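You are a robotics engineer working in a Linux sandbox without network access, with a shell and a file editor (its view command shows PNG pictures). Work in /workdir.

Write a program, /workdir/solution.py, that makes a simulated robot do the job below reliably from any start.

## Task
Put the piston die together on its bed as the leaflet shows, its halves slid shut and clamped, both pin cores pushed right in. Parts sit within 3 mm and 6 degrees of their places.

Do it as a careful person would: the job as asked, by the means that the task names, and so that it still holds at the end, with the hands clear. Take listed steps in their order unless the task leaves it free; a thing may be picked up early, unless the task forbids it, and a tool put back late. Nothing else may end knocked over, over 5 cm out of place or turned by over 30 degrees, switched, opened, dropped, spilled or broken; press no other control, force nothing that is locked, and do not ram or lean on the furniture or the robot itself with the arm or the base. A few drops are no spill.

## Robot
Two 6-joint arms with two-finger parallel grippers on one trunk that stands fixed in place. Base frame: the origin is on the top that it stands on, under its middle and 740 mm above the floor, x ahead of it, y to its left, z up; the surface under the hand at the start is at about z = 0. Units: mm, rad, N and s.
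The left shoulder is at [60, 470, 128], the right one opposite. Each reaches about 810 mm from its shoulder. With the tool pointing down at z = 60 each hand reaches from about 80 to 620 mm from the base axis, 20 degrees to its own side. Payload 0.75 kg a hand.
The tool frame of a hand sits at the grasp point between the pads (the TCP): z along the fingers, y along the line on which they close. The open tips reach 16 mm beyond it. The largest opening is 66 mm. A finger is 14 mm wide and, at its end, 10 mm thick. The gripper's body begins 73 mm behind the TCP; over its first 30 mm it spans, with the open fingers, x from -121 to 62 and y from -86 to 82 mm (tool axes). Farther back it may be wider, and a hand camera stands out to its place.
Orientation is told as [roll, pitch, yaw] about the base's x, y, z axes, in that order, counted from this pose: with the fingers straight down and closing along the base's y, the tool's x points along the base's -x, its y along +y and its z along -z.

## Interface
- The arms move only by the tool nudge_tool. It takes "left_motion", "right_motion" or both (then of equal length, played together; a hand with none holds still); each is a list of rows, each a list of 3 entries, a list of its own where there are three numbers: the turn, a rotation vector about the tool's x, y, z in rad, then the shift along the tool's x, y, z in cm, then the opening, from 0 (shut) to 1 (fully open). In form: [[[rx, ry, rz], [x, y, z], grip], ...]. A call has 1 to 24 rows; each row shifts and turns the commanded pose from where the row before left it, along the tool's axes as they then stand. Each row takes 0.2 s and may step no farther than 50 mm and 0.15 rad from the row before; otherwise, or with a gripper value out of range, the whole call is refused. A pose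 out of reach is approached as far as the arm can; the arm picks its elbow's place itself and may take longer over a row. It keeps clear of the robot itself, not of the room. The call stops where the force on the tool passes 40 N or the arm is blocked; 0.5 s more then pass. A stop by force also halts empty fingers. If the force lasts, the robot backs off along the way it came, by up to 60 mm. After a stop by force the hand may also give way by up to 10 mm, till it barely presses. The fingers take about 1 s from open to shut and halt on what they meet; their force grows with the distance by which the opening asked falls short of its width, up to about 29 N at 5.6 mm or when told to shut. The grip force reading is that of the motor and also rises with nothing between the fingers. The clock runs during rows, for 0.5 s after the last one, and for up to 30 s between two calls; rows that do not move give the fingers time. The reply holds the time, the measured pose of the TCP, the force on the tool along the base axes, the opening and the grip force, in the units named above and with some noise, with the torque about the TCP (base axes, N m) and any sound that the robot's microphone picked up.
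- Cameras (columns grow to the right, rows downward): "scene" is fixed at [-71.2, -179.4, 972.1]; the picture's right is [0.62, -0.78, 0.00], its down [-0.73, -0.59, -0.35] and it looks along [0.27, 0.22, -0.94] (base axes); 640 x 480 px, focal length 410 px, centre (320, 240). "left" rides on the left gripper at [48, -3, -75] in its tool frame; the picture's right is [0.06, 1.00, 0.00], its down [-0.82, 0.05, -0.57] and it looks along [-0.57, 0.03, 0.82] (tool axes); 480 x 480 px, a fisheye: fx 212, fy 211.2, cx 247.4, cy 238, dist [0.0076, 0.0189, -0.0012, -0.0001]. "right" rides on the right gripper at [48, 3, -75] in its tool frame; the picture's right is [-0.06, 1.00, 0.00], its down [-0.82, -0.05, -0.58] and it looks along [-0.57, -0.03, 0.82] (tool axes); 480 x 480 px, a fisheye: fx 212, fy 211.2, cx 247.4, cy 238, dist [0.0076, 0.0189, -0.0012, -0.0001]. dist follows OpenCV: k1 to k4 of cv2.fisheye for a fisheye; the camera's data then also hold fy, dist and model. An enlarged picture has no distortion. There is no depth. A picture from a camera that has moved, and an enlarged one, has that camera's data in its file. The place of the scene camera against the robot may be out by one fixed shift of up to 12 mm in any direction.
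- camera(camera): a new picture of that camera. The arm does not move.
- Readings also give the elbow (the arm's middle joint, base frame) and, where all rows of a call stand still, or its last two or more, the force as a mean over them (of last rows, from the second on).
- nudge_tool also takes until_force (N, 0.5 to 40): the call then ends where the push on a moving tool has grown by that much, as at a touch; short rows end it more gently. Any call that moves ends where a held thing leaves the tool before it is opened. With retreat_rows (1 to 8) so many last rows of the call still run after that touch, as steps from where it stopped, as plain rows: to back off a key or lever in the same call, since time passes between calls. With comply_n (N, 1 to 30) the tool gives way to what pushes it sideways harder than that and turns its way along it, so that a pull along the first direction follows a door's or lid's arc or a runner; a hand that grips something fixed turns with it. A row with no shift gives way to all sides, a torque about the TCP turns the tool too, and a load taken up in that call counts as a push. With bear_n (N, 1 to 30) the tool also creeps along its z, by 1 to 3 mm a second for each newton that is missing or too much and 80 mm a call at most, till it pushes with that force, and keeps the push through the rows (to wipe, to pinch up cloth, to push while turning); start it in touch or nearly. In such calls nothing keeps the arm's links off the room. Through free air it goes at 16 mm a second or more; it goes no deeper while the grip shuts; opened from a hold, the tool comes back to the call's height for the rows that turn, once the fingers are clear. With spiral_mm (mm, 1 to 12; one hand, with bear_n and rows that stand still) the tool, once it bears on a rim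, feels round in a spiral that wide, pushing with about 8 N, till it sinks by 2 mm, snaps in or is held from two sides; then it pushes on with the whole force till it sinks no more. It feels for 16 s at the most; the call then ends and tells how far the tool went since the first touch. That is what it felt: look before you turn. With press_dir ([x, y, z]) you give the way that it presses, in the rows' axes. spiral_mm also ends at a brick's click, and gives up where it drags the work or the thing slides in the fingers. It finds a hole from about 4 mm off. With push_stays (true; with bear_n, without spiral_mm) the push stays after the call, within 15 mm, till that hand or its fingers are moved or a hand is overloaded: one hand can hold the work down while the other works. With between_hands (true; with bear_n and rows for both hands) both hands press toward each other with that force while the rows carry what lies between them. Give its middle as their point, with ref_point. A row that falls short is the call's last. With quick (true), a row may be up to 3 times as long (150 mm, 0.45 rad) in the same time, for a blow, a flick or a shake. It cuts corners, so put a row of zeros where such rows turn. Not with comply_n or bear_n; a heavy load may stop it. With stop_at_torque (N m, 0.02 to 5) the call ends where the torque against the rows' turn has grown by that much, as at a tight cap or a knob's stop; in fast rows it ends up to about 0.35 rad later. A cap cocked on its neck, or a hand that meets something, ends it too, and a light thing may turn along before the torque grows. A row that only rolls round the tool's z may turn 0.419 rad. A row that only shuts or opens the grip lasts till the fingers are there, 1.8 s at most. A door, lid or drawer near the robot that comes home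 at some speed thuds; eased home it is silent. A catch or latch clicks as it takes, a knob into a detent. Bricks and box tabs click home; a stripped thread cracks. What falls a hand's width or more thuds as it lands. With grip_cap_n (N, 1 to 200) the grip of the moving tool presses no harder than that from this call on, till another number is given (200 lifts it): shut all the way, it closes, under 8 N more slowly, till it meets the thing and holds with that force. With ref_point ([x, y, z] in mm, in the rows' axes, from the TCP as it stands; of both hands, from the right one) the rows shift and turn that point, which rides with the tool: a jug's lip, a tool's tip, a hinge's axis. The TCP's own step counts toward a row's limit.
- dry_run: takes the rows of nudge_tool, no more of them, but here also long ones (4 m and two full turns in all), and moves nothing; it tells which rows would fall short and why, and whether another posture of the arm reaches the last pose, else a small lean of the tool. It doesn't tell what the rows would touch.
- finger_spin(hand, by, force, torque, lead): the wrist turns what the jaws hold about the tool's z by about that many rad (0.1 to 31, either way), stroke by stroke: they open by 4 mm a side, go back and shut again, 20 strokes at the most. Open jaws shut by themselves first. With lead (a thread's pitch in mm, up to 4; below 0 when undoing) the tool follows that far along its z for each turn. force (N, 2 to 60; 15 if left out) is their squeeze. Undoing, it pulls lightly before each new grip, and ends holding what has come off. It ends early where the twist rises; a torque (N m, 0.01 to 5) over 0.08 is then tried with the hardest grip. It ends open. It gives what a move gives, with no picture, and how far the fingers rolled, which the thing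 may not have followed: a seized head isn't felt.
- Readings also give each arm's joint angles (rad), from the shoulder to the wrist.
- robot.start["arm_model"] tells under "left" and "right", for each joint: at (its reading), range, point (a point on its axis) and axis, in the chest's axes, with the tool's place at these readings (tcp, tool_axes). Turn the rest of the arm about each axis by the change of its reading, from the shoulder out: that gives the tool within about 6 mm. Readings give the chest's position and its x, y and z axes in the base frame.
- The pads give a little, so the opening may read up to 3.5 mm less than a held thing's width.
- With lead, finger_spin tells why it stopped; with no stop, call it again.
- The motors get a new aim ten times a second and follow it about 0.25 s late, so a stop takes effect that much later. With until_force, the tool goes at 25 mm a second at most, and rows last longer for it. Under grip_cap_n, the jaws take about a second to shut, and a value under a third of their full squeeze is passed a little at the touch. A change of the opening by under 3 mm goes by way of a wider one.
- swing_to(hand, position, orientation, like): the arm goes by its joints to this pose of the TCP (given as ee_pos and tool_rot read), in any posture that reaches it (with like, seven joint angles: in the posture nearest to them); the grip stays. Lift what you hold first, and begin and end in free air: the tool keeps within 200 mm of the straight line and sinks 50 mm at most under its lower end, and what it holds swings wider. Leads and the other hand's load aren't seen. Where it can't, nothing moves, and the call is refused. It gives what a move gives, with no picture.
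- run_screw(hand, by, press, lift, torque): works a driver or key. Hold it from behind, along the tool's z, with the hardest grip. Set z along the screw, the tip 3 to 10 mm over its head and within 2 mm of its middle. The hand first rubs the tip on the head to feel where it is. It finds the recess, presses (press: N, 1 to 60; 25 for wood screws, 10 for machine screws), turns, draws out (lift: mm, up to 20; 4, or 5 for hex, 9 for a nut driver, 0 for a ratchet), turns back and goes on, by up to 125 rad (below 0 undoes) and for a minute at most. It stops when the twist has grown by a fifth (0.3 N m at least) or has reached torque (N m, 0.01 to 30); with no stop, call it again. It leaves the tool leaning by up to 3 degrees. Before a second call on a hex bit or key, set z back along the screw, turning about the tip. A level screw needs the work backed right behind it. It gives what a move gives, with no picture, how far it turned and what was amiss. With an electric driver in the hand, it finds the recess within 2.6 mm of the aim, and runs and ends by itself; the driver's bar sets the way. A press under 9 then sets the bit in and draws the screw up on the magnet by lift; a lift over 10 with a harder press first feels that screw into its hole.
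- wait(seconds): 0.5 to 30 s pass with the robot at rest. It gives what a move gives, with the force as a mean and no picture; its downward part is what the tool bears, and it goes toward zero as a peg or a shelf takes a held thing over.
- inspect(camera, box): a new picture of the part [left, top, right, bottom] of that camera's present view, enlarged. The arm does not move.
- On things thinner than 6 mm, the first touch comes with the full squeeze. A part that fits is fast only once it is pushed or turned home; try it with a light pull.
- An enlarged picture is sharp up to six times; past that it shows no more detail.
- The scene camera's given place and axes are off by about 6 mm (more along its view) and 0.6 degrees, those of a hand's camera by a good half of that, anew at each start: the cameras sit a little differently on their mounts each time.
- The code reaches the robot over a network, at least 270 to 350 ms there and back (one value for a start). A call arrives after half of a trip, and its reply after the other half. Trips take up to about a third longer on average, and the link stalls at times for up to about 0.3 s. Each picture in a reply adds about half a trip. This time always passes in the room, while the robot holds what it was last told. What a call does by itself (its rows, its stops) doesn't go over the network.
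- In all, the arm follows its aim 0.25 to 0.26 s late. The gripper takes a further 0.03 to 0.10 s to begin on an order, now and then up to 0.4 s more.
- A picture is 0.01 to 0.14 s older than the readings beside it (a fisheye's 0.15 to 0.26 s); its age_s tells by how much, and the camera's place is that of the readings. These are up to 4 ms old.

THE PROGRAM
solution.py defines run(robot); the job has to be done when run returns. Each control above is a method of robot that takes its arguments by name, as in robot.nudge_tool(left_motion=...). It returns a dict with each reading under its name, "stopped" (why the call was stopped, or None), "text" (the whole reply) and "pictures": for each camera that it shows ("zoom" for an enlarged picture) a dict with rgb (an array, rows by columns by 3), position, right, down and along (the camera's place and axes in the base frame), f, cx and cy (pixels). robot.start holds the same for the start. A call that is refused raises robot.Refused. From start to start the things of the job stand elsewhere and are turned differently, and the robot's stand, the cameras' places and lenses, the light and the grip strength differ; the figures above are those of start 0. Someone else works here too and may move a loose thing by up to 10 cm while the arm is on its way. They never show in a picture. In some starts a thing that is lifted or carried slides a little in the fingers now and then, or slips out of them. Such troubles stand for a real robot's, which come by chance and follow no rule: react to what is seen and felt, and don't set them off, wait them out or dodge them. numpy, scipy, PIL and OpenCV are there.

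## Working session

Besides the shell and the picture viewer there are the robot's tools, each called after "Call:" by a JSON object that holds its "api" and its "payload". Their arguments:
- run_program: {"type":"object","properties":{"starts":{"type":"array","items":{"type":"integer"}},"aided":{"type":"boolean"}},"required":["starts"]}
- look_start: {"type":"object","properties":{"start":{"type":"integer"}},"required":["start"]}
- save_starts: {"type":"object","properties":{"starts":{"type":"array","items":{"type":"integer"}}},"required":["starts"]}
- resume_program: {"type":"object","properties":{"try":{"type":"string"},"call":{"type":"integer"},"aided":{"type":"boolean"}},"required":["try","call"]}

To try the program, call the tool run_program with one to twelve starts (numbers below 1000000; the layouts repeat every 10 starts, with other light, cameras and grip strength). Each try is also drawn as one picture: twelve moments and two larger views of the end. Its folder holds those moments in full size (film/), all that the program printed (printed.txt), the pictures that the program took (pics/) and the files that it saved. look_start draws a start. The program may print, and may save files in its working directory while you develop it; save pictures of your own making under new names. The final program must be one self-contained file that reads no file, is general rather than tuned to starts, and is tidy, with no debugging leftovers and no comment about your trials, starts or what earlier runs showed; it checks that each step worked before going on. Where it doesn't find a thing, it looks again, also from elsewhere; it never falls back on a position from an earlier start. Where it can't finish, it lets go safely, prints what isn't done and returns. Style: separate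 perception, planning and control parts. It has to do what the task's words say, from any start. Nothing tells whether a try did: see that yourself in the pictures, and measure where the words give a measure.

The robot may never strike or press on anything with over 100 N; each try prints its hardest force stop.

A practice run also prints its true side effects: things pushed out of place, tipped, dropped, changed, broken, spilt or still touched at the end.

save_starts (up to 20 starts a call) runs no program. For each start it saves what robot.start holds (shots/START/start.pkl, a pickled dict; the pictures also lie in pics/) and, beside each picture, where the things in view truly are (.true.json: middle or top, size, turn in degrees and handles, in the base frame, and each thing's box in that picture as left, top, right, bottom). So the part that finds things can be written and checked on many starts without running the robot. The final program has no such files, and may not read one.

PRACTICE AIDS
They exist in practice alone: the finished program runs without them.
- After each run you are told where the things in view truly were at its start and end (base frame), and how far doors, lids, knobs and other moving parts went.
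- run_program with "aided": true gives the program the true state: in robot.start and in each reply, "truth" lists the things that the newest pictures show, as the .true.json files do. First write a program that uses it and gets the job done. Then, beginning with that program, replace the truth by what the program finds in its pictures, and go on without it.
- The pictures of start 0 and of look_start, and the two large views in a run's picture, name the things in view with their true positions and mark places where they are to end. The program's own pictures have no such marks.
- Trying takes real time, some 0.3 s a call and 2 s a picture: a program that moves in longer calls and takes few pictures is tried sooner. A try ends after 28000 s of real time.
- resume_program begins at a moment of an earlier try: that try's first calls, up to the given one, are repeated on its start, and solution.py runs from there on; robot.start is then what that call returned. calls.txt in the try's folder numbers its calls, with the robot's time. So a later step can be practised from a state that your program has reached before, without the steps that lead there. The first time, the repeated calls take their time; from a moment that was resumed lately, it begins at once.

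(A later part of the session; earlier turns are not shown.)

View /workdir/tmp/m0.png

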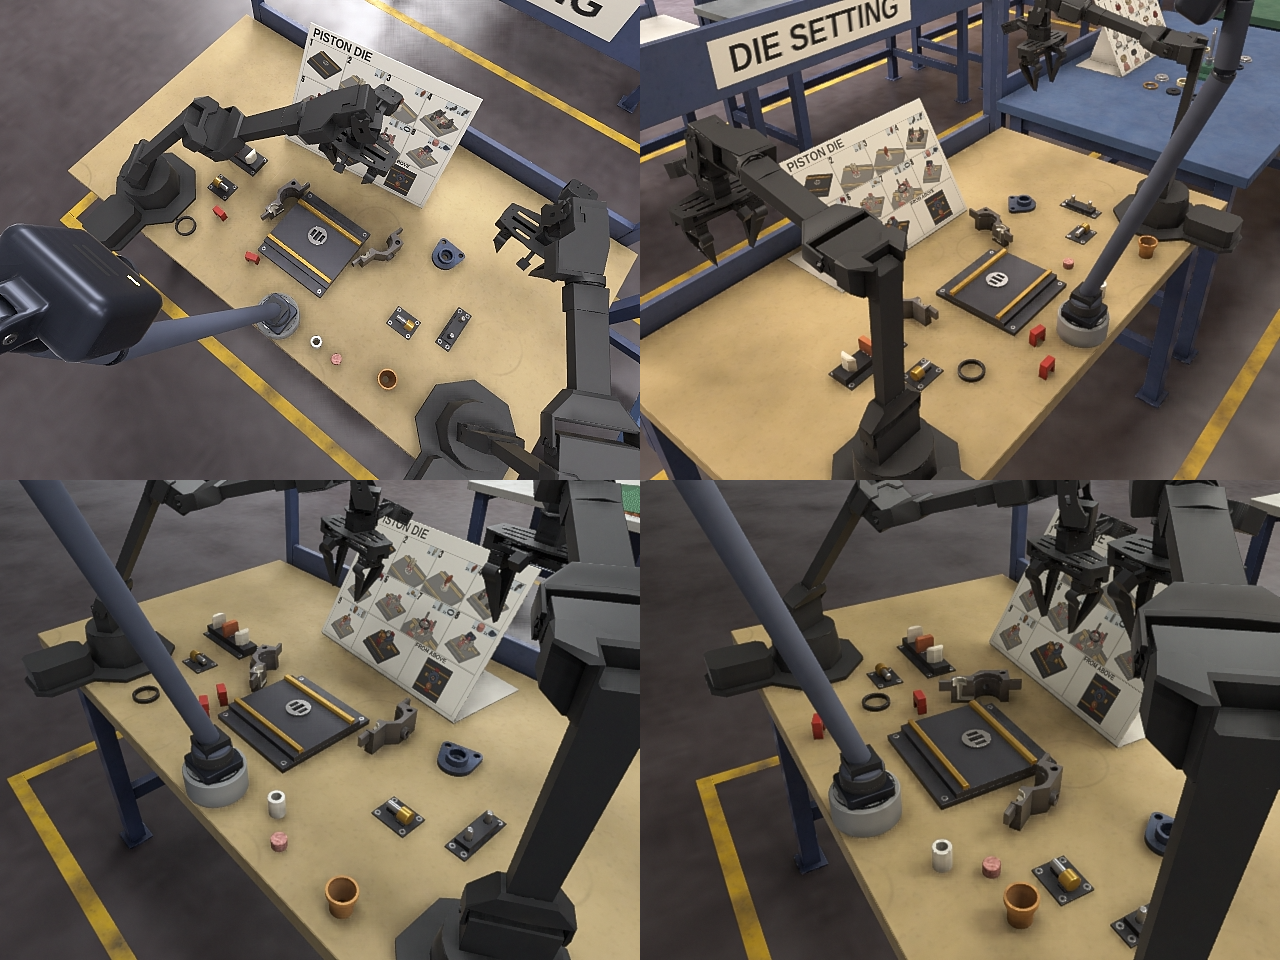

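View /workdir/tmp/m1.png

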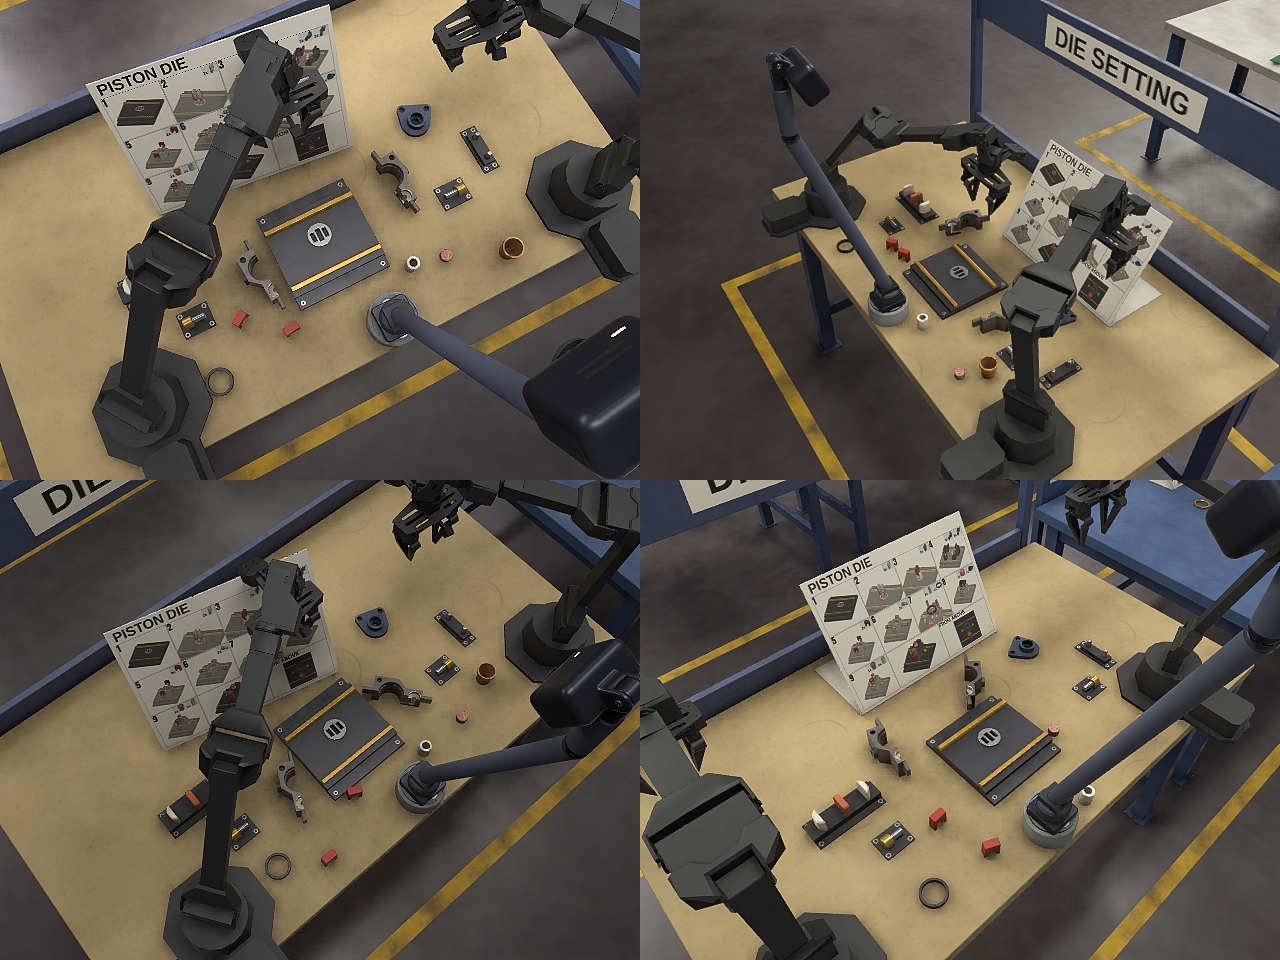

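View /workdir/tmp/m2.png

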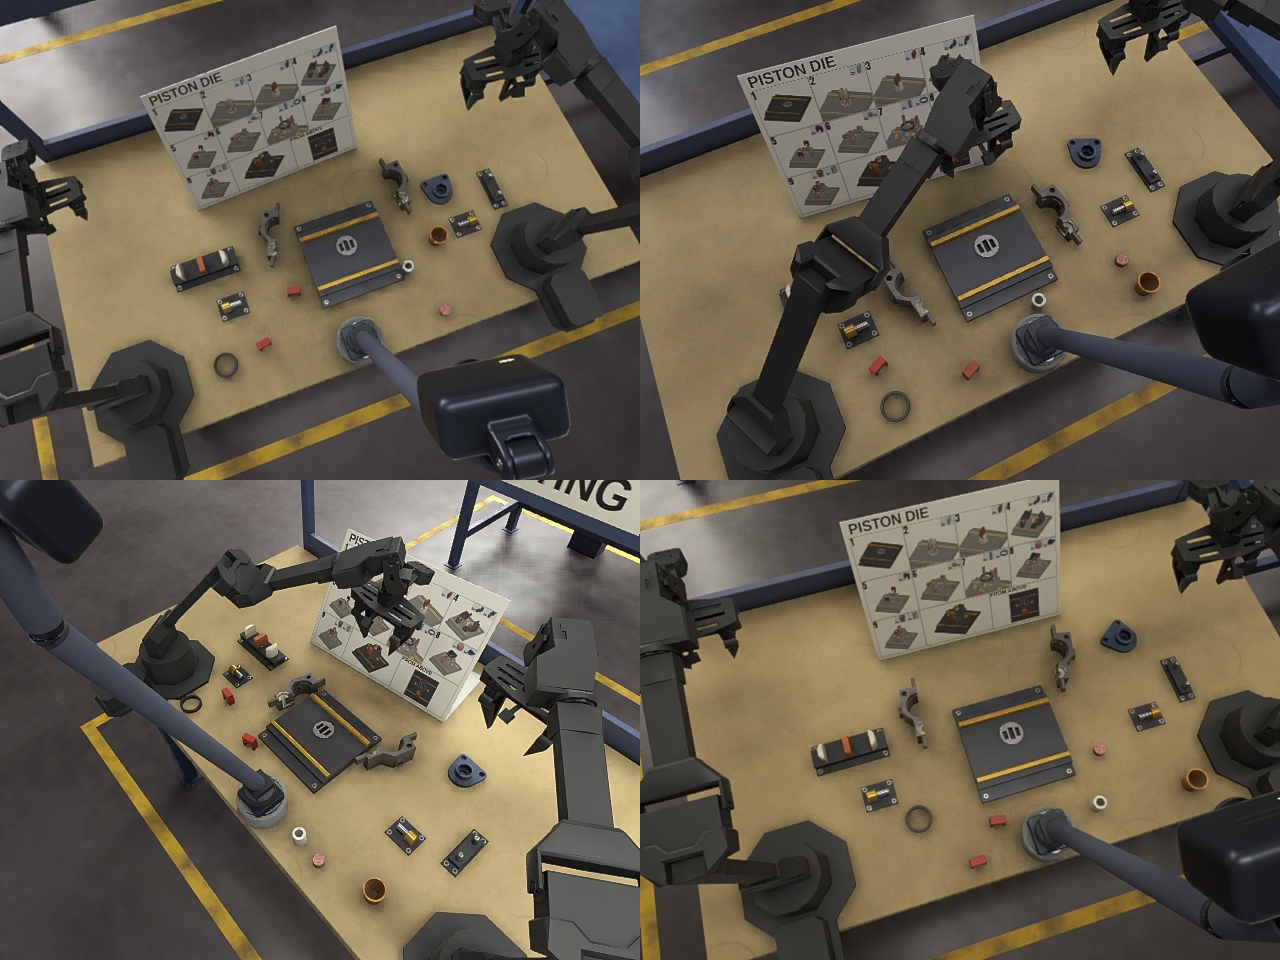

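```bash
cd /workdir; cat > solution.py <<'EOF'
def run(robot):
    r=robot.inspect(camera="scene", box=[195,0,430,185])
    print({k:v for k,v in r['pictures']['zoom'].items() if k!='rgb'}, r['pictures']['zoom']['rgb'].shape)
    print(r['text'])
    for box in ([200,20,310,102],[290,5,420,102],[210,70,320,152],[300,55,425,150],[220,105,330,185]):
        r=robot.inspect(camera="scene", box=box)
    r=robot.inspect(camera="scene", box=[300,195,450,325])
    r=robot.inspect(camera="scene", box=[160,180,310,340])
    r=robot.inspect(camera="scene", box=[400,130,580,270])
EOF
```

```text
(no output)
```

Call:
{"api": "run_program", "payload": {"starts": [11]}}

```text
start 11: the program ran to its end; ended at 4 s after 9 calls; force stops 0; side effects: none; picture: runs/003_start11/film.png
truly, at the start (base frame, mm): side core middle [275.0, 371.0, 28.0], turned 90.0 degrees; side core middle [275.0, 269.0, 28.0], turned -90.0 degrees; wedge core middle [275.0, 320.0, 28.0], turned -90.0 degrees; left die half middle [304.0, 185.0, 24.0], turned -96.0 degrees; die clamp middle [52.0, 81.0, 17.0], turned -101.0 degrees; pin core middle [170.0, 286.0, 15.0], turned 0.0 degrees; dowel middle [206.0, -385.0, 19.0], turned -90.0 degrees; right die half middle [333.0, -164.0, 24.0], turned -102.0 degrees; die clamp middle [-8.0, 141.0, 17.0], turned -90.0 degrees; pin core middle [170.0, -286.0, 15.0], turned 180.0 degrees; dowel middle [254.0, -385.0, 19.0], turned -90.0 degrees; ring insert middle [103.0, 224.0, 5.0], turned -122.0 degrees; crown die middle [355.0, -307.0, 12.0], turned -54.0 degrees; feeder sleeve middle [26.0, -114.0, 18.0], turned -111.0 degrees; foam filter middle [130.0, -162.0, 9.0], turned -69.0 degrees; pouring cup middle [14.0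, -309.0, 20.0], turned -88.0 degrees
truly, at the end (base frame, mm): side core middle [275.0, 371.0, 28.0], turned 90.0 degrees; side core middle [275.0, 269.0, 28.0], turned -90.0 degrees; wedge core middle [275.0, 320.0, 28.0], turned -90.0 degrees; left die half middle [304.0, 185.0, 24.0], turned -96.0 degrees; die clamp middle [52.0, 81.0, 17.0], turned -101.0 degrees; pin core middle [170.0, 286.0, 15.0], turned 0.0 degrees; dowel middle [206.0, -385.0, 19.0], turned -90.0 degrees; right die half middle [333.0, -164.0, 24.0], turned -102.0 degrees; die clamp middle [-8.0, 141.0, 17.0], turned -90.0 degrees; pin core middle [170.0, -286.0, 15.0], turned 180.0 degrees; dowel middle [254.0, -385.0, 19.0], turned -90.0 degrees; ring insert middle [103.0, 224.0, 5.0], turned -122.0 degrees; crown die middle [355.0, -307.0, 12.0], turned -54.0 degrees; feeder sleeve middle [26.0, -114.0, 18.0], turned -111.0 degrees; foam filter middle [130.0, -162.0, 9.0], turned -69.0 degrees; pouring cup middle [14.0, -309.0, 20.0], turned -88.0 degrees
{'position': array([-104.7,  201.7, 1043.2]), 'right': array([-0.3003, -0.9538,  0.    ]), 'down': array([-0.888 ,  0.2796, -0.365 ]), 'along': array([ 0.3482, -0.1096, -0.931 ]), 'f': 1381.7, 'cx': 339.5, 'cy': 622.7, 'age_s': 0.049} (480, 640, 3)
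2.59 times; it has an f, cx and cy of its own
```

```bash
cd /workdir; ls -R runs/003_start11 | head -50; cat runs/003_start11/calls.txt
```

```text
runs/003_start11:
calls.txt
film
film.png
pics
printed.txt
solution.py

runs/003_start11/film:
00_0s.png
01_0s.png
02_0s.png
03_0s.png
04_0s.png
05_0s.png
06_4s.png
07_4s.png
08_4s.png
09_4s.png
10_4s.png
11_4s.png

runs/003_start11/pics:
000_left.json
000_left.png
000_right.json
000_right.png
000_scene.json
000_scene.png
001_zoom.json
001_zoom.png
002_zoom.json
002_zoom.png
003_zoom.json
003_zoom.png
004_zoom.json
004_zoom.png
005_zoom.json
005_zoom.png
006_zoom.json
006_zoom.png
007_zoom.json
007_zoom.png
008_zoom.json
008_zoom.png
009_zoom.json
009_zoom.png
1 0.2 s inspect
2 0.7 s inspect
3 1.2 s inspect
4 1.6 s inspect
5 2.2 s inspect
6 2.6 s inspect
7 3.1 s inspect
8 3.6 s inspect
9 4.1 s inspect
```

View /workdir/runs/003_start11/pics/001_zoom.png

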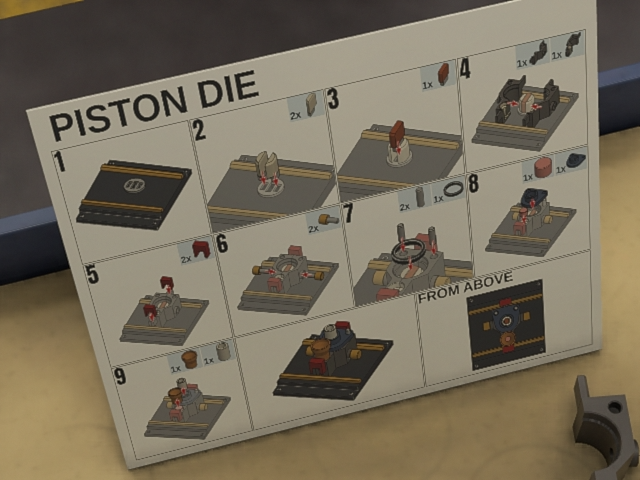

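View /workdir/runs/003_start11/pics/003_zoom.png

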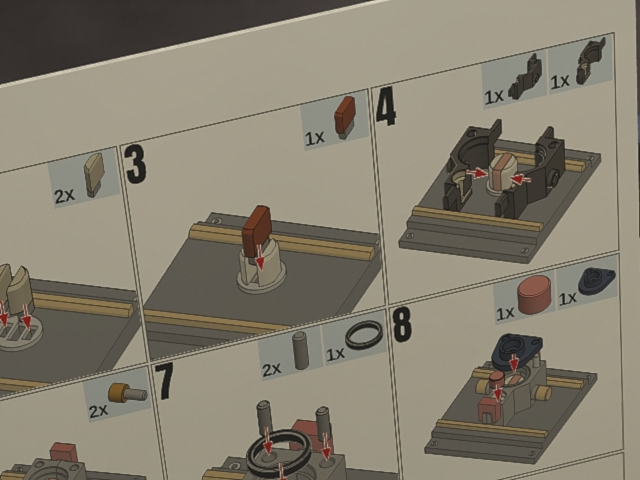

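View /workdir/runs/003_start11/film.png

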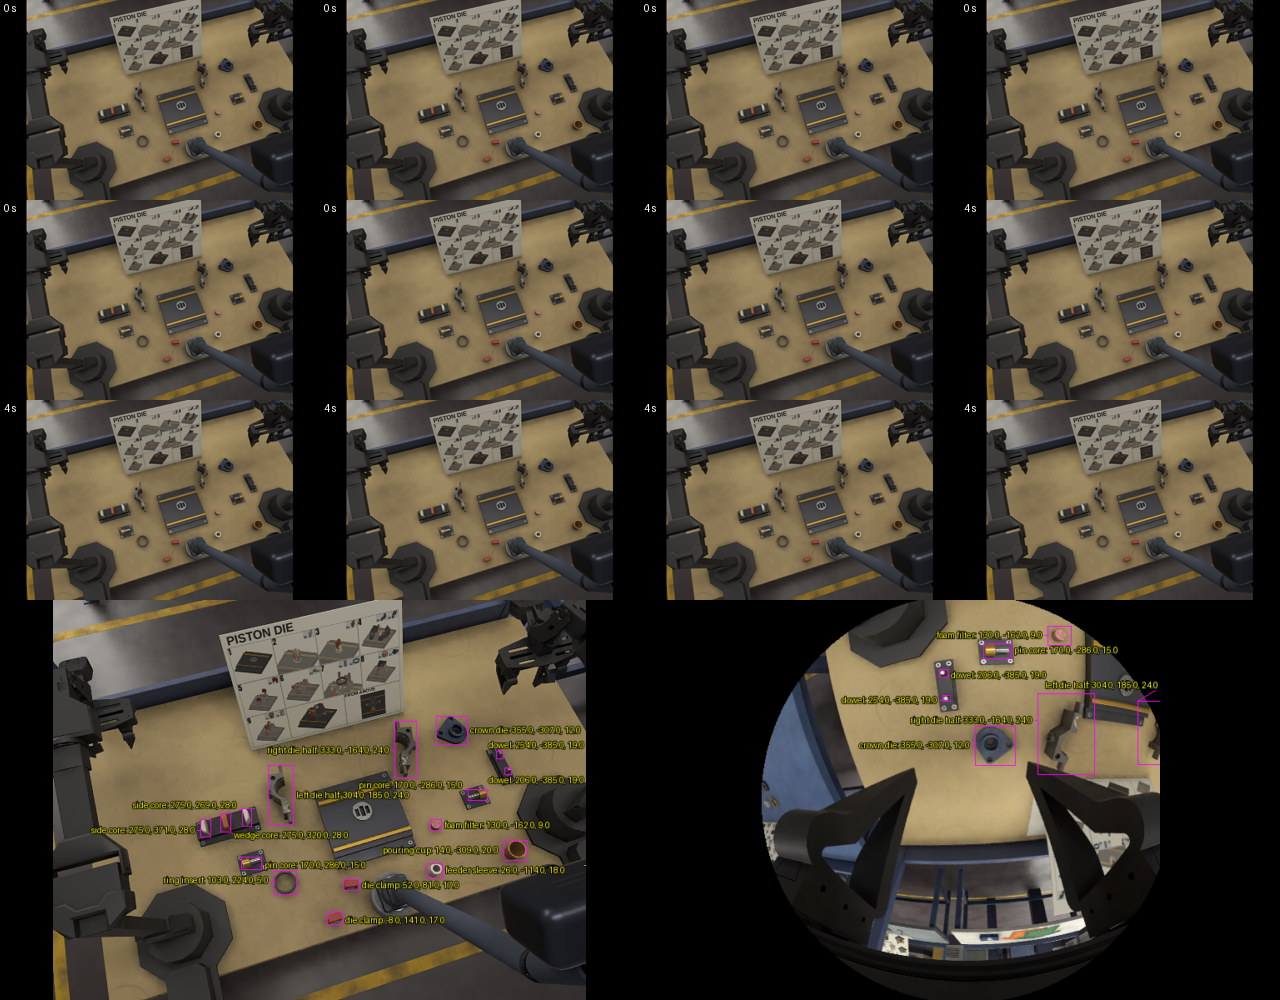

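```bash
cd /workdir; cat > tmp/mont.py <<'EOF'
import sys
from PIL import Image
def mont(files,out,cols=2,w=None):
    ims=[Image.open(f).convert('RGB') if isinstance(f,str) else Image.fromarray(f) for f in files]
    if w: ims=[i.resize((w,int(i.height*w/i.width)),Image.LANCZOS) for i in ims]
    W=max(i.width for i in ims);H=max(i.height for i in ims)
    rows=(len(ims)+cols-1)//cols
    m=Image.new('RGB',(W*cols,H*rows))
    for k,i in enumerate(ims): m.paste(i,((k%cols)*W,(k//cols)*H))
    m.save(out)
if __name__=='__main__':
    mont(sys.argv[4:],sys.argv[1],int(sys.argv[2]),int(sys.argv[3]) or None)
EOF
python3 tmp/mont.py tmp/a.png 2 0 runs/003_start11/pics/00{2,4,5,6}_zoom.png; python3 tmp/mont.py tmp/b.png 2 0 runs/003_start11/pics/00{7,8,9}_zoom.png
```

```text
(no output)
```

View /workdir/tmp/a.png

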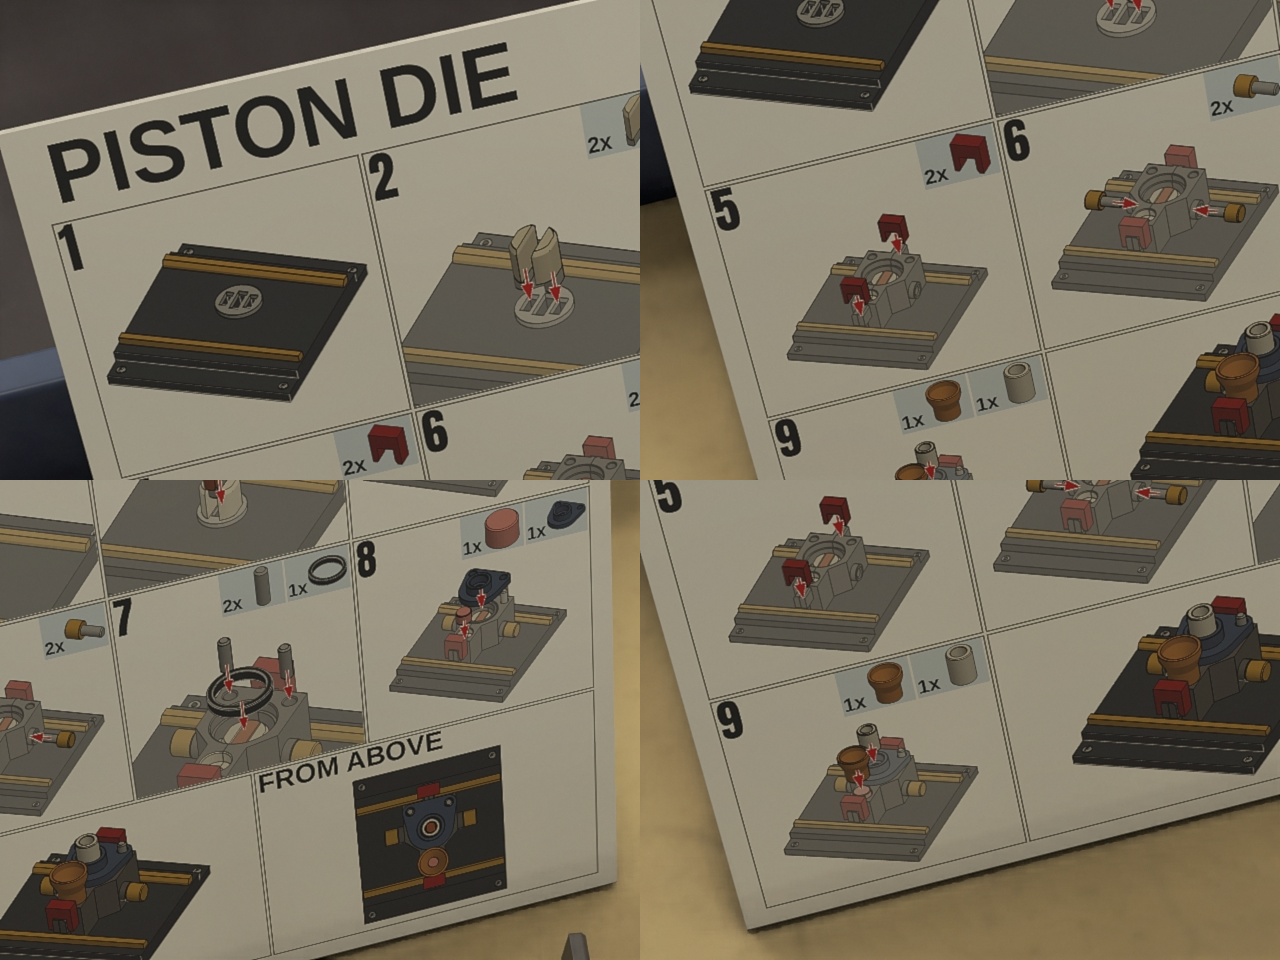

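View /workdir/tmp/b.png

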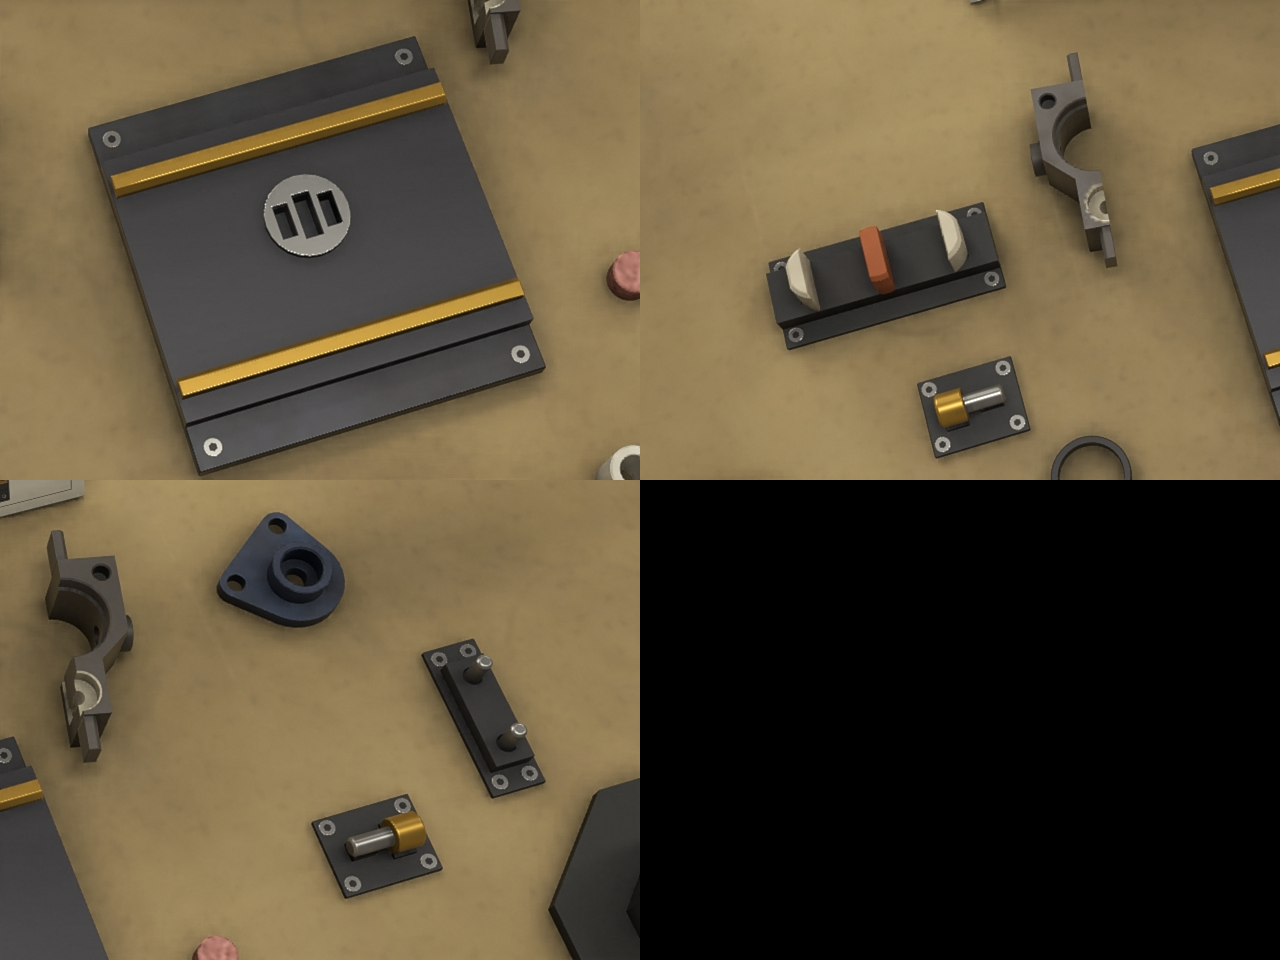

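```bash
cd /workdir; cat > solution.py <<'EOF'
import numpy as np, time
def show(tag,r,h='right'):
    print(tag, r['t'], r[h+'_ee_pos'], r[h+'_tool_rot'], r[h+'_contact_force'], r[h+'_finger_gap'], r[h+'_grasp_force'], r['stopped'], list(r.get('pictures',{}).keys()), round(time.time()-T0,1))
def run(robot):
    global T0; T0=time.time()
    print([a for a in dir(robot) if not a.startswith('_')])
    show('start',robot.start)
    Z=[0,0,0]
    def mv(tag,rows,**k):
        r=robot.nudge_tool(right_motion=rows,**k); show(tag,r); return r
    r=mv('zero',[[Z,Z,1]]); print(r['text']); print(r.keys())
    mv('zero',[[Z,Z,1]]*3)
    mv('down100',[[Z,[0,0,2.5],1]]*4)
    mv('zero',[[Z,Z,1]]*3)
    mv('y+100',[[Z,[0,2.5,0],1]]*4)
    mv('zero',[[Z,Z,1]]*3)
    for i in range(6): mv('y+1',[[Z,[0,.1,0],1]])
    for i in range(8): mv('y-1',[[Z,[0,-.1,0],1]])
    for i in range(6): mv('x+1',[[Z,[0.1,0,0],1]])
    for i in range(8): mv('x-1',[[Z,[-0.1,0,0],1]])
    for i in range(6): mv('z+1',[[Z,[0,0,0.1],1]])
    for i in range(8): mv('z-1',[[Z,[0,0,-0.1],1]])
    mv('rz',[[[0,0,.1],Z,1]]*3)
    mv('ry',[[[0,.1,0],Z,1]]*3)
    mv('rx',[[[.1,0,0],Z,1]]*3)
    r=robot.wait(seconds=1); show('wait',r); print(r['text'])
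    r=robot.dry_run(right_motion=[[Z,[0,50,0],1]]); print(r)
    r=robot.camera(camera='right'); print(r['text'], r.keys())
    r=robot.inspect(camera='right',box=[160,100,330,270]); print(r['text'],{k:v for k,v in r['pictures']['zoom'].items() if k!='rgb'}, r['pictures']['zoom']['rgb'].shape)
    r=robot.inspect(camera='right',box=[40,40,440,440]); print(r['text'],{k:v for k,v in r['pictures']['zoom'].items() if k!='rgb'}, r['pictures']['zoom']['rgb'].shape)
    r=robot.inspect(camera='right',box=[300,60,400,160]); print(r['text'],{k:v for k,v in r['pictures']['zoom'].items() if k!='rgb'}, r['pictures']['zoom']['rgb'].shape)
EOF
```

```text
(no output)
```

Call:
{"api": "run_program", "payload": {"starts": [11]}}

```text
start 11: the program ran to its end; ended at 61 s after 57 calls; force stops 0; side effects: none; picture: runs/004_start11/film.png
truly, at the start (base frame, mm): side core middle [275.0, 371.0, 28.0], turned 90.0 degrees; side core middle [275.0, 269.0, 28.0], turned -90.0 degrees; wedge core middle [275.0, 320.0, 28.0], turned -90.0 degrees; left die half middle [304.0, 185.0, 24.0], turned -96.0 degrees; die clamp middle [52.0, 81.0, 17.0], turned -101.0 degrees; pin core middle [170.0, 286.0, 15.0], turned 0.0 degrees; dowel middle [206.0, -385.0, 19.0], turned -90.0 degrees; right die half middle [333.0, -164.0, 24.0], turned -102.0 degrees; die clamp middle [-8.0, 141.0, 17.0], turned -90.0 degrees; pin core middle [170.0, -286.0, 15.0], turned 180.0 degrees; dowel middle [254.0, -385.0, 19.0], turned -90.0 degrees; ring insert middle [103.0, 224.0, 5.0], turned -122.0 degrees; crown die middle [355.0, -307.0, 12.0], turned -54.0 degrees; feeder sleeve middle [26.0, -114.0, 18.0], turned -111.0 degrees; foam filter middle [130.0, -162.0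, 9.0], turned -69.0 degrees; pouring cup middle [14.0, -309.0, 20.0], turned -88.0 degrees
truly, at the end (base frame, mm): side core middle [275.0, 371.0, 28.0], turned 90.0 degrees; side core middle [275.0, 269.0, 28.0], turned -90.0 degrees; wedge core middle [275.0, 320.0, 28.0], turned -90.0 degrees; left die half middle [304.0, 185.0, 24.0], turned -96.0 degrees; die clamp middle [52.0, 81.0, 17.0], turned -101.0 degrees; pin core middle [170.0, 286.0, 15.0], turned 0.0 degrees; dowel middle [206.0, -385.0, 19.0], turned -90.0 degrees; right die half middle [333.0, -164.0, 24.0], turned -102.0 degrees; die clamp middle [-8.0, 141.0, 17.0], turned -90.0 degrees; pin core middle [170.0, -286.0, 15.0], turned 180.0 degrees; dowel middle [254.0, -385.0, 19.0], turned -90.0 degrees; ring insert middle [103.0, 224.0, 5.0], turned -122.0 degrees; crown die middle [355.0, -307.0, 12.0], turned -54.0 degrees; feeder sleeve middle [26.0, -114.0, 18.0], turned -111.0 degrees; foam filter middle [130.0, -162.0, 9.0], turned -69.0 degrees; pouring cup middle [14.0, -309.0, 20.0], turned -88.0 degrees
9
rz 53.8 [295.3, -242.9, 185.4] [-0.016, 0.008, -0.295] [-0.1, -1.6, -1.8] 66.0 0.1 None [] 54.2
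ry 55.2 [294.1, -243.3, 185.8] [-0.014, 0.3, -0.304] [-3.0, -1.8, -1.9] 66.0 0.1 None [] 56.2
rx 56.7 [295.0, -242.9, 186.7] [-0.304, 0.309, -0.299] [-2.2, -2.7, -0.9] 66.0 0.1 None [] 57.5
wait 58.5 [295.1, -242.6, 187.1] [-0.308, 0.311, -0.302] [-2.3, -2.9, -1.4] 66.0 0.0 None [] 58.9
t: 58.5
left_ee_pos: [396.3, 469.2, 279.6]
left_tool_rot: [0.004, 0.012, -0.002]
left_contact_force: [-1.4, 0.0, -0.4]
left_mean force: [-0.12, 0.14, -0.01]
left_wrist_torque: [-0.01, 0.01, -0.01]
left_finger_gap: 66.1
left_grasp_force: 0.1
left_joint angles: [0.003, -0.056, 0.0, 1.464, -0.003, 1.745, 0.002]
left_elbow: [102.9, 473.0, 433.4]
right_ee_pos: [295.1, -242.6, 187.1]
right_tool_rot: [-0.308, 0.311, -0.302]
right_contact_force: [-2.3, -2.9, -1.4]
right_mean force: [-3.17, -2.88, -1.4]
right_wrist_torque: [0.06, -0.04, -0.01]
right_finger_gap: 66.0
right_grasp_force: 0.0
right_joint angles: [0.714, 0.18, 0.0, 1.539, 0.093, 1.847, 0.972]
right_elbow: [147.9, -396.7, 410.4]
chest position: [-0.0, 0.1, 127.9]
chest axes: [[1.0, 0.0, 0.0], [0.0, 1.0, 0.0], [0.0, 0.0, 1.0]]
{'stopped': None, 'text': 'right hand would fall short: row 1 (row 1: joint 5 at its end (1 is at the shoulder); short by 300.0 mm and 0.0 rad; no clear posture reaches the last pose from here)', 'right hand would fall short': 'row 1 (row 1: joint 5 at its end (1 is at the shoulder); short by 300.0 mm and 0.0 rad; no clear posture reaches the last pose from here)', 'pictures': {}}
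taken dict_keys(['stopped', 'text', 'taken', 'pictures'])
2.28 times; it has an f, cx and cy of its own {'position': array([ 280.5, -211.6,  268.4]), 'right': array([ 0.2492,  0.919 , -0.3056]), 'down': array([ 0.9442, -0.1603,  0.2878]), 'along': array([ 0.2155, -0.3603, -0.9076]), 'f': 483.9, 'cx': 247.5, 'cy': 397.1, 'age_s': 0.215} (480, 480, 3)
0.53 times; it has an f, cx and cy of its own {'position': array([ 280.5, -211.6,  268.4]), 'right': array([ 0.2492,  0.919 , -0.3056]), 'down': array([ 0.9441, -0.1603,  0.2879]), 'along': array([ 0.2156, -0.3603, -0.9076]), 'f': 111.9, 'cx': 239.8, 'cy': 239.8, 'age_s': 0.217} (480, 480, 3)
2.25 times; it has an f, cx and cy of its own {'position': array([ 280.6, -211.6,  268.4]), 'right': array([ 0.2491,  0.919 , -0.3055]), 'down': array([ 0.9441, -0.1602,  0.288 ]), 'along': array([ 0.2157, -0.3602, -0.9076]), 'f': 476.2, 'cx': -108.7, 'cy': 667.9, 'age_s': 0.229} (480, 480, 3)
```

```bash
cd /workdir; head -90 runs/004_start11/printed.txt | cut -c1-220 | grep -v '^left\|^chest'; python3 tmp/mont.py tmp/a.png 2 0 runs/004_start11/pics/0[0-9][1-9]_*.png; ls runs/004_start11/pics/
```

```text
['Refused', 'start']
start 0.0 [294.0, -339.7, 285.6] [-0.005, 0.011, 0.002] [0.4, -0.4, -0.3] 66.0 0.0 None ['scene', 'right', 'left'] 0.0
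zero 0.9 [294.1, -339.6, 285.6] [-0.005, 0.011, 0.002] [0.0, -1.4, -0.2] 66.0 0.0 None [] 0.9
t: 0.9
right_ee_pos: [294.1, -339.6, 285.6]
right_tool_rot: [-0.005, 0.011, 0.002]
right_contact_force: [0.0, -1.4, -0.2]
right_mean force: [-0.17, -0.33, -0.23]
right_wrist_torque: [0.01, -0.08, 0.03]
right_finger_gap: 66.0
right_grasp_force: 0.0
right_joint angles: [0.508, -0.278, 0.0, 1.672, 0.0, 1.759, 0.506]
right_elbow: [37.7, -483.7, 434.6]
right joints allow a turn about the tool's z of: [2.443, -3.491]
dict_keys(['stopped', 'text', 't', 'left_ee_pos', 'left_tool_rot', 'left_contact_force', 'left_mean force', 'left_wrist_torque', 'left_finger_gap', 'left_grasp_force', 'left_joint angles', 'left_elbow', 'right_ee_pos', '
zero 2.4 [294.1, -339.6, 285.6] [-0.005, 0.011, 0.002] [0.6, -0.4, -0.6] 66.0 0.0 None [] 2.3
down100 4.0 [295.0, -338.8, 188.3] [-0.004, 0.007, 0.004] [0.4, 0.4, 1.6] 66.0 0.1 None [] 3.7
zero 5.4 [294.7, -338.8, 187.0] [-0.005, 0.009, 0.004] [1.2, -0.2, 1.2] 66.0 0.0 None [] 4.8
y+100 7.1 [291.9, -244.1, 184.9] [-0.008, 0.01, 0.004] [-2.4, -2.8, -2.3] 66.0 0.0 None [] 7.0
zero 8.5 [292.7, -243.3, 184.6] [-0.008, 0.01, 0.002] [-2.3, -2.2, -0.8] 66.0 0.1 None [] 8.2
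y+1 9.5 [293.0, -242.8, 184.6] [-0.009, 0.011, 0.0] [-3.1, -2.7, -1.7] 66.0 0.1 None [] 9.1
y+1 10.6 [292.2, -241.3, 184.9] [-0.011, 0.012, 0.0] [-2.2, -2.5, -1.9] 66.0 0.0 None [] 10.0
y+1 11.6 [292.4, -240.9, 184.8] [-0.011, 0.012, 0.0] [-1.9, -2.0, -1.7] 66.0 0.0 None [] 10.9
y+1 12.6 [292.5, -240.2, 184.5] [-0.011, 0.012, 0.0] [-1.9, -3.2, -1.2] 66.0 0.1 None [] 12.4
y+1 13.7 [292.5, -239.5, 184.3] [-0.011, 0.012, 0.0] [-2.3, -2.3, -1.4] 66.0 0.1 None [] 13.3
y+1 14.7 [293.5, -237.5, 185.2] [-0.009, 0.011, 0.002] [-3.2, -2.8, -1.5] 66.0 0.0 None [] 14.2
y-1 15.7 [293.3, -237.1, 185.4] [-0.009, 0.011, 0.002] [-2.3, -0.1, 0.4] 66.0 0.1 None [] 15.1
y-1 16.8 [293.3, -237.1, 185.4] [-0.009, 0.011, 0.002] [-0.1, -0.1, -0.3] 66.0 0.0 None [] 16.1
y-1 17.9 [293.3, -237.1, 185.4] [-0.009, 0.011, 0.002] [0.0, -1.7, -0.2] 66.0 0.0 None [] 17.7
y-1 18.9 [293.1, -237.4, 185.0] [-0.011, 0.011, 0.002] [1.6, 2.2, 1.8] 66.0 0.0 None [] 18.7
y-1 19.9 [293.7, -238.1, 185.0] [-0.011, 0.012, 0.002] [2.0, 2.6, 0.1] 66.0 0.1 None [] 19.4
y-1 21.0 [293.7, -238.2, 184.9] [-0.011, 0.012, 0.002] [1.6, 1.2, 1.2] 66.0 0.1 None [] 20.2
y-1 22.0 [293.1, -239.4, 183.3] [-0.014, 0.016, 0.002] [3.1, 2.2, 0.8] 66.0 0.0 None [] 21.1
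y-1 23.0 [293.7, -240.7, 182.9] [-0.014, 0.016, 0.002] [3.2, 3.1, 0.7] 66.0 0.0 None [] 22.6
x+1 24.1 [293.4, -241.0, 182.5] [-0.016, 0.017, 0.0] [2.2, 2.0, 1.3] 66.0 0.0 None [] 23.5
x+1 25.1 [292.6, -241.7, 182.1] [-0.016, 0.017, 0.0] [3.4, 2.7, 0.3] 66.0 0.0 None [] 24.4
x+1 26.2 [291.5, -241.4, 182.8] [-0.016, 0.016, 0.0] [3.2, 2.7, -0.6] 66.0 0.0 None [] 25.4
x+1 27.4 [290.1, -240.9, 182.3] [-0.016, 0.017, 0.002] [2.8, 2.2, 1.5] 66.0 0.1 None [] 26.5
x+1 28.4 [289.2, -241.8, 182.2] [-0.018, 0.017, 0.002] [2.9, 2.8, 1.1] 66.0 0.1 None [] 28.0
x+1 29.5 [288.5, -241.9, 182.0] [-0.018, 0.017, 0.002] [2.4, 2.4, 1.0] 66.0 0.1 None [] 29.0
x-1 30.5 [288.4, -241.9, 182.0] [-0.018, 0.017, 0.002] [2.1, 2.6, 0.3] 66.0 0.0 None [] 30.1
x-1 31.6 [288.4, -241.9, 182.0] [-0.016, 0.017, 0.002] [0.7, 0.3, -0.5] 66.0 0.0 None [] 31.1
x-1 32.6 [288.4, -241.9, 182.2] [-0.016, 0.017, 0.002] [-0.4, 0.5, -0.3] 66.0 0.1 None [] 31.9
x-1 33.6 [288.9, -242.1, 182.3] [-0.016, 0.017, 0.002] [-1.2, -1.2, -0.8] 66.0 0.1 None [] 33.4
x-1 34.6 [289.5, -242.3, 182.7] [-0.016, 0.016, 0.002] [-1.5, -1.2, -1.4] 66.0 0.0 None [] 34.3
x-1 35.7 [290.6, -243.1, 182.8] [-0.014, 0.016, 0.002] [-1.4, -1.1, -0.8] 66.0 0.2 None [] 35.4
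x-1 36.7 [291.8, -243.6, 183.5] [-0.012, 0.014, 0.002] [-2.1, -1.9, -1.1] 66.0 0.0 None [] 36.5
x-1 37.8 [292.5, -243.3, 184.1] [-0.011, 0.012, 0.002] [-1.8, -2.9, -1.0] 66.0 0.0 None [] 37.5
z+1 38.8 [293.0, -243.0, 184.0] [-0.011, 0.012, 0.002] [-1.9, -2.6, -1.1] 66.0 0.1 None [] 39.1
z+1 39.8 [293.1, -242.8, 184.1] [-0.011, 0.012, 0.002] [-1.0, -1.1, -0.2] 66.0 0.0 None [] 40.1
z+1 40.9 [294.4, -242.7, 184.0] [-0.009, 0.009, 0.002] [-0.5, -0.8, 0.2] 66.0 0.0 None [] 41.0
z+1 41.9 [294.9, -242.2, 183.6] [-0.007, 0.007, 0.002] [-1.3, 0.0, 0.1] 66.0 0.2 None [] 42.0
z+1 43.0 [295.5, -241.6, 182.6] [-0.007, 0.007, 0.002] [-0.6, -1.2, 1.5] 66.0 0.1 None [] 43.0
z+1 44.0 [295.5, -241.6, 181.5] [-0.005, 0.007, 0.002] [0.1, 0.6, 2.9] 66.0 0.0 None [] 44.5
z-1 45.1 [295.9, -242.3, 181.1] [-0.007, 0.007, 0.002] [-0.5, 0.2, 0.4] 66.0 0.0 None [] 45.6
z-1 46.1 [295.8, -242.3, 181.1] [-0.007, 0.007, 0.002] [0.3, -0.2, -0.3] 66.0 0.1 None [] 46.5
z-1 47.1 [295.1, -243.2, 181.2] [-0.011, 0.012, 0.002] [-1.8, -1.8, -1.3] 66.0 0.1 None [] 47.4
z-1 48.2 [294.7, -243.5, 181.4] [-0.014, 0.014, 0.002] [-0.8, -2.1, -1.3] 66.0 0.0 None [] 48.4
z-1 49.2 [294.3, -243.8, 181.5] [-0.014, 0.016, 0.002] [-0.6, -1.4, -2.1] 66.0 0.1 None [] 50.0
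z-1 50.3 [294.5, -243.6, 182.5] [-0.014, 0.014, 0.002] [-1.2, -1.5, -1.4] 66.0 0.0 None [] 50.9
z-1 51.3 [294.6, -243.5, 182.9] [-0.014, 0.014, 0.002] [-1.8, -1.9, -1.7] 66.0 0.0 None [] 51.9
z-1 52.3 [295.1, -243.1, 184.9] [-0.014, 0.014, 0.002] [-1.9, -1.6, -2.0] 66.0 0.0 None [] 52.9
rz 53.8 [295.3, -242.9, 185.4] [-0.016, 0.008, -0.295] [-0.1, -1.6, -1.8] 66.0 0.1 None [] 54.2
ry 55.2 [294.1, -243.3, 185.8] [-0.014, 0.3, -0.304] [-3.0, -1.8, -1.9] 66.0 0.1 None [] 56.2
rx 56.7 [295.0, -242.9, 186.7] [-0.304, 0.309, -0.299] [-2.2, -2.7, -0.9] 66.0 0.1 None [] 57.5
wait 58.5 [295.1, -242.6, 187.1] [-0.308, 0.311, -0.302] [-2.3, -2.9, -1.4] 66.0 0.0 None [] 58.9
t: 58.5
right_ee_pos: [295.1, -242.6, 187.1]
right_tool_rot: [-0.308, 0.311, -0.302]
right_contact_force: [-2.3, -2.9, -1.4]
000_left.json
000_left.png
000_right.json
000_right.png
000_scene.json
000_scene.png
064_right.json
064_right.png
066_zoom.json
066_zoom.png
067_zoom.json
067_zoom.png
068_zoom.json
068_zoom.png
```

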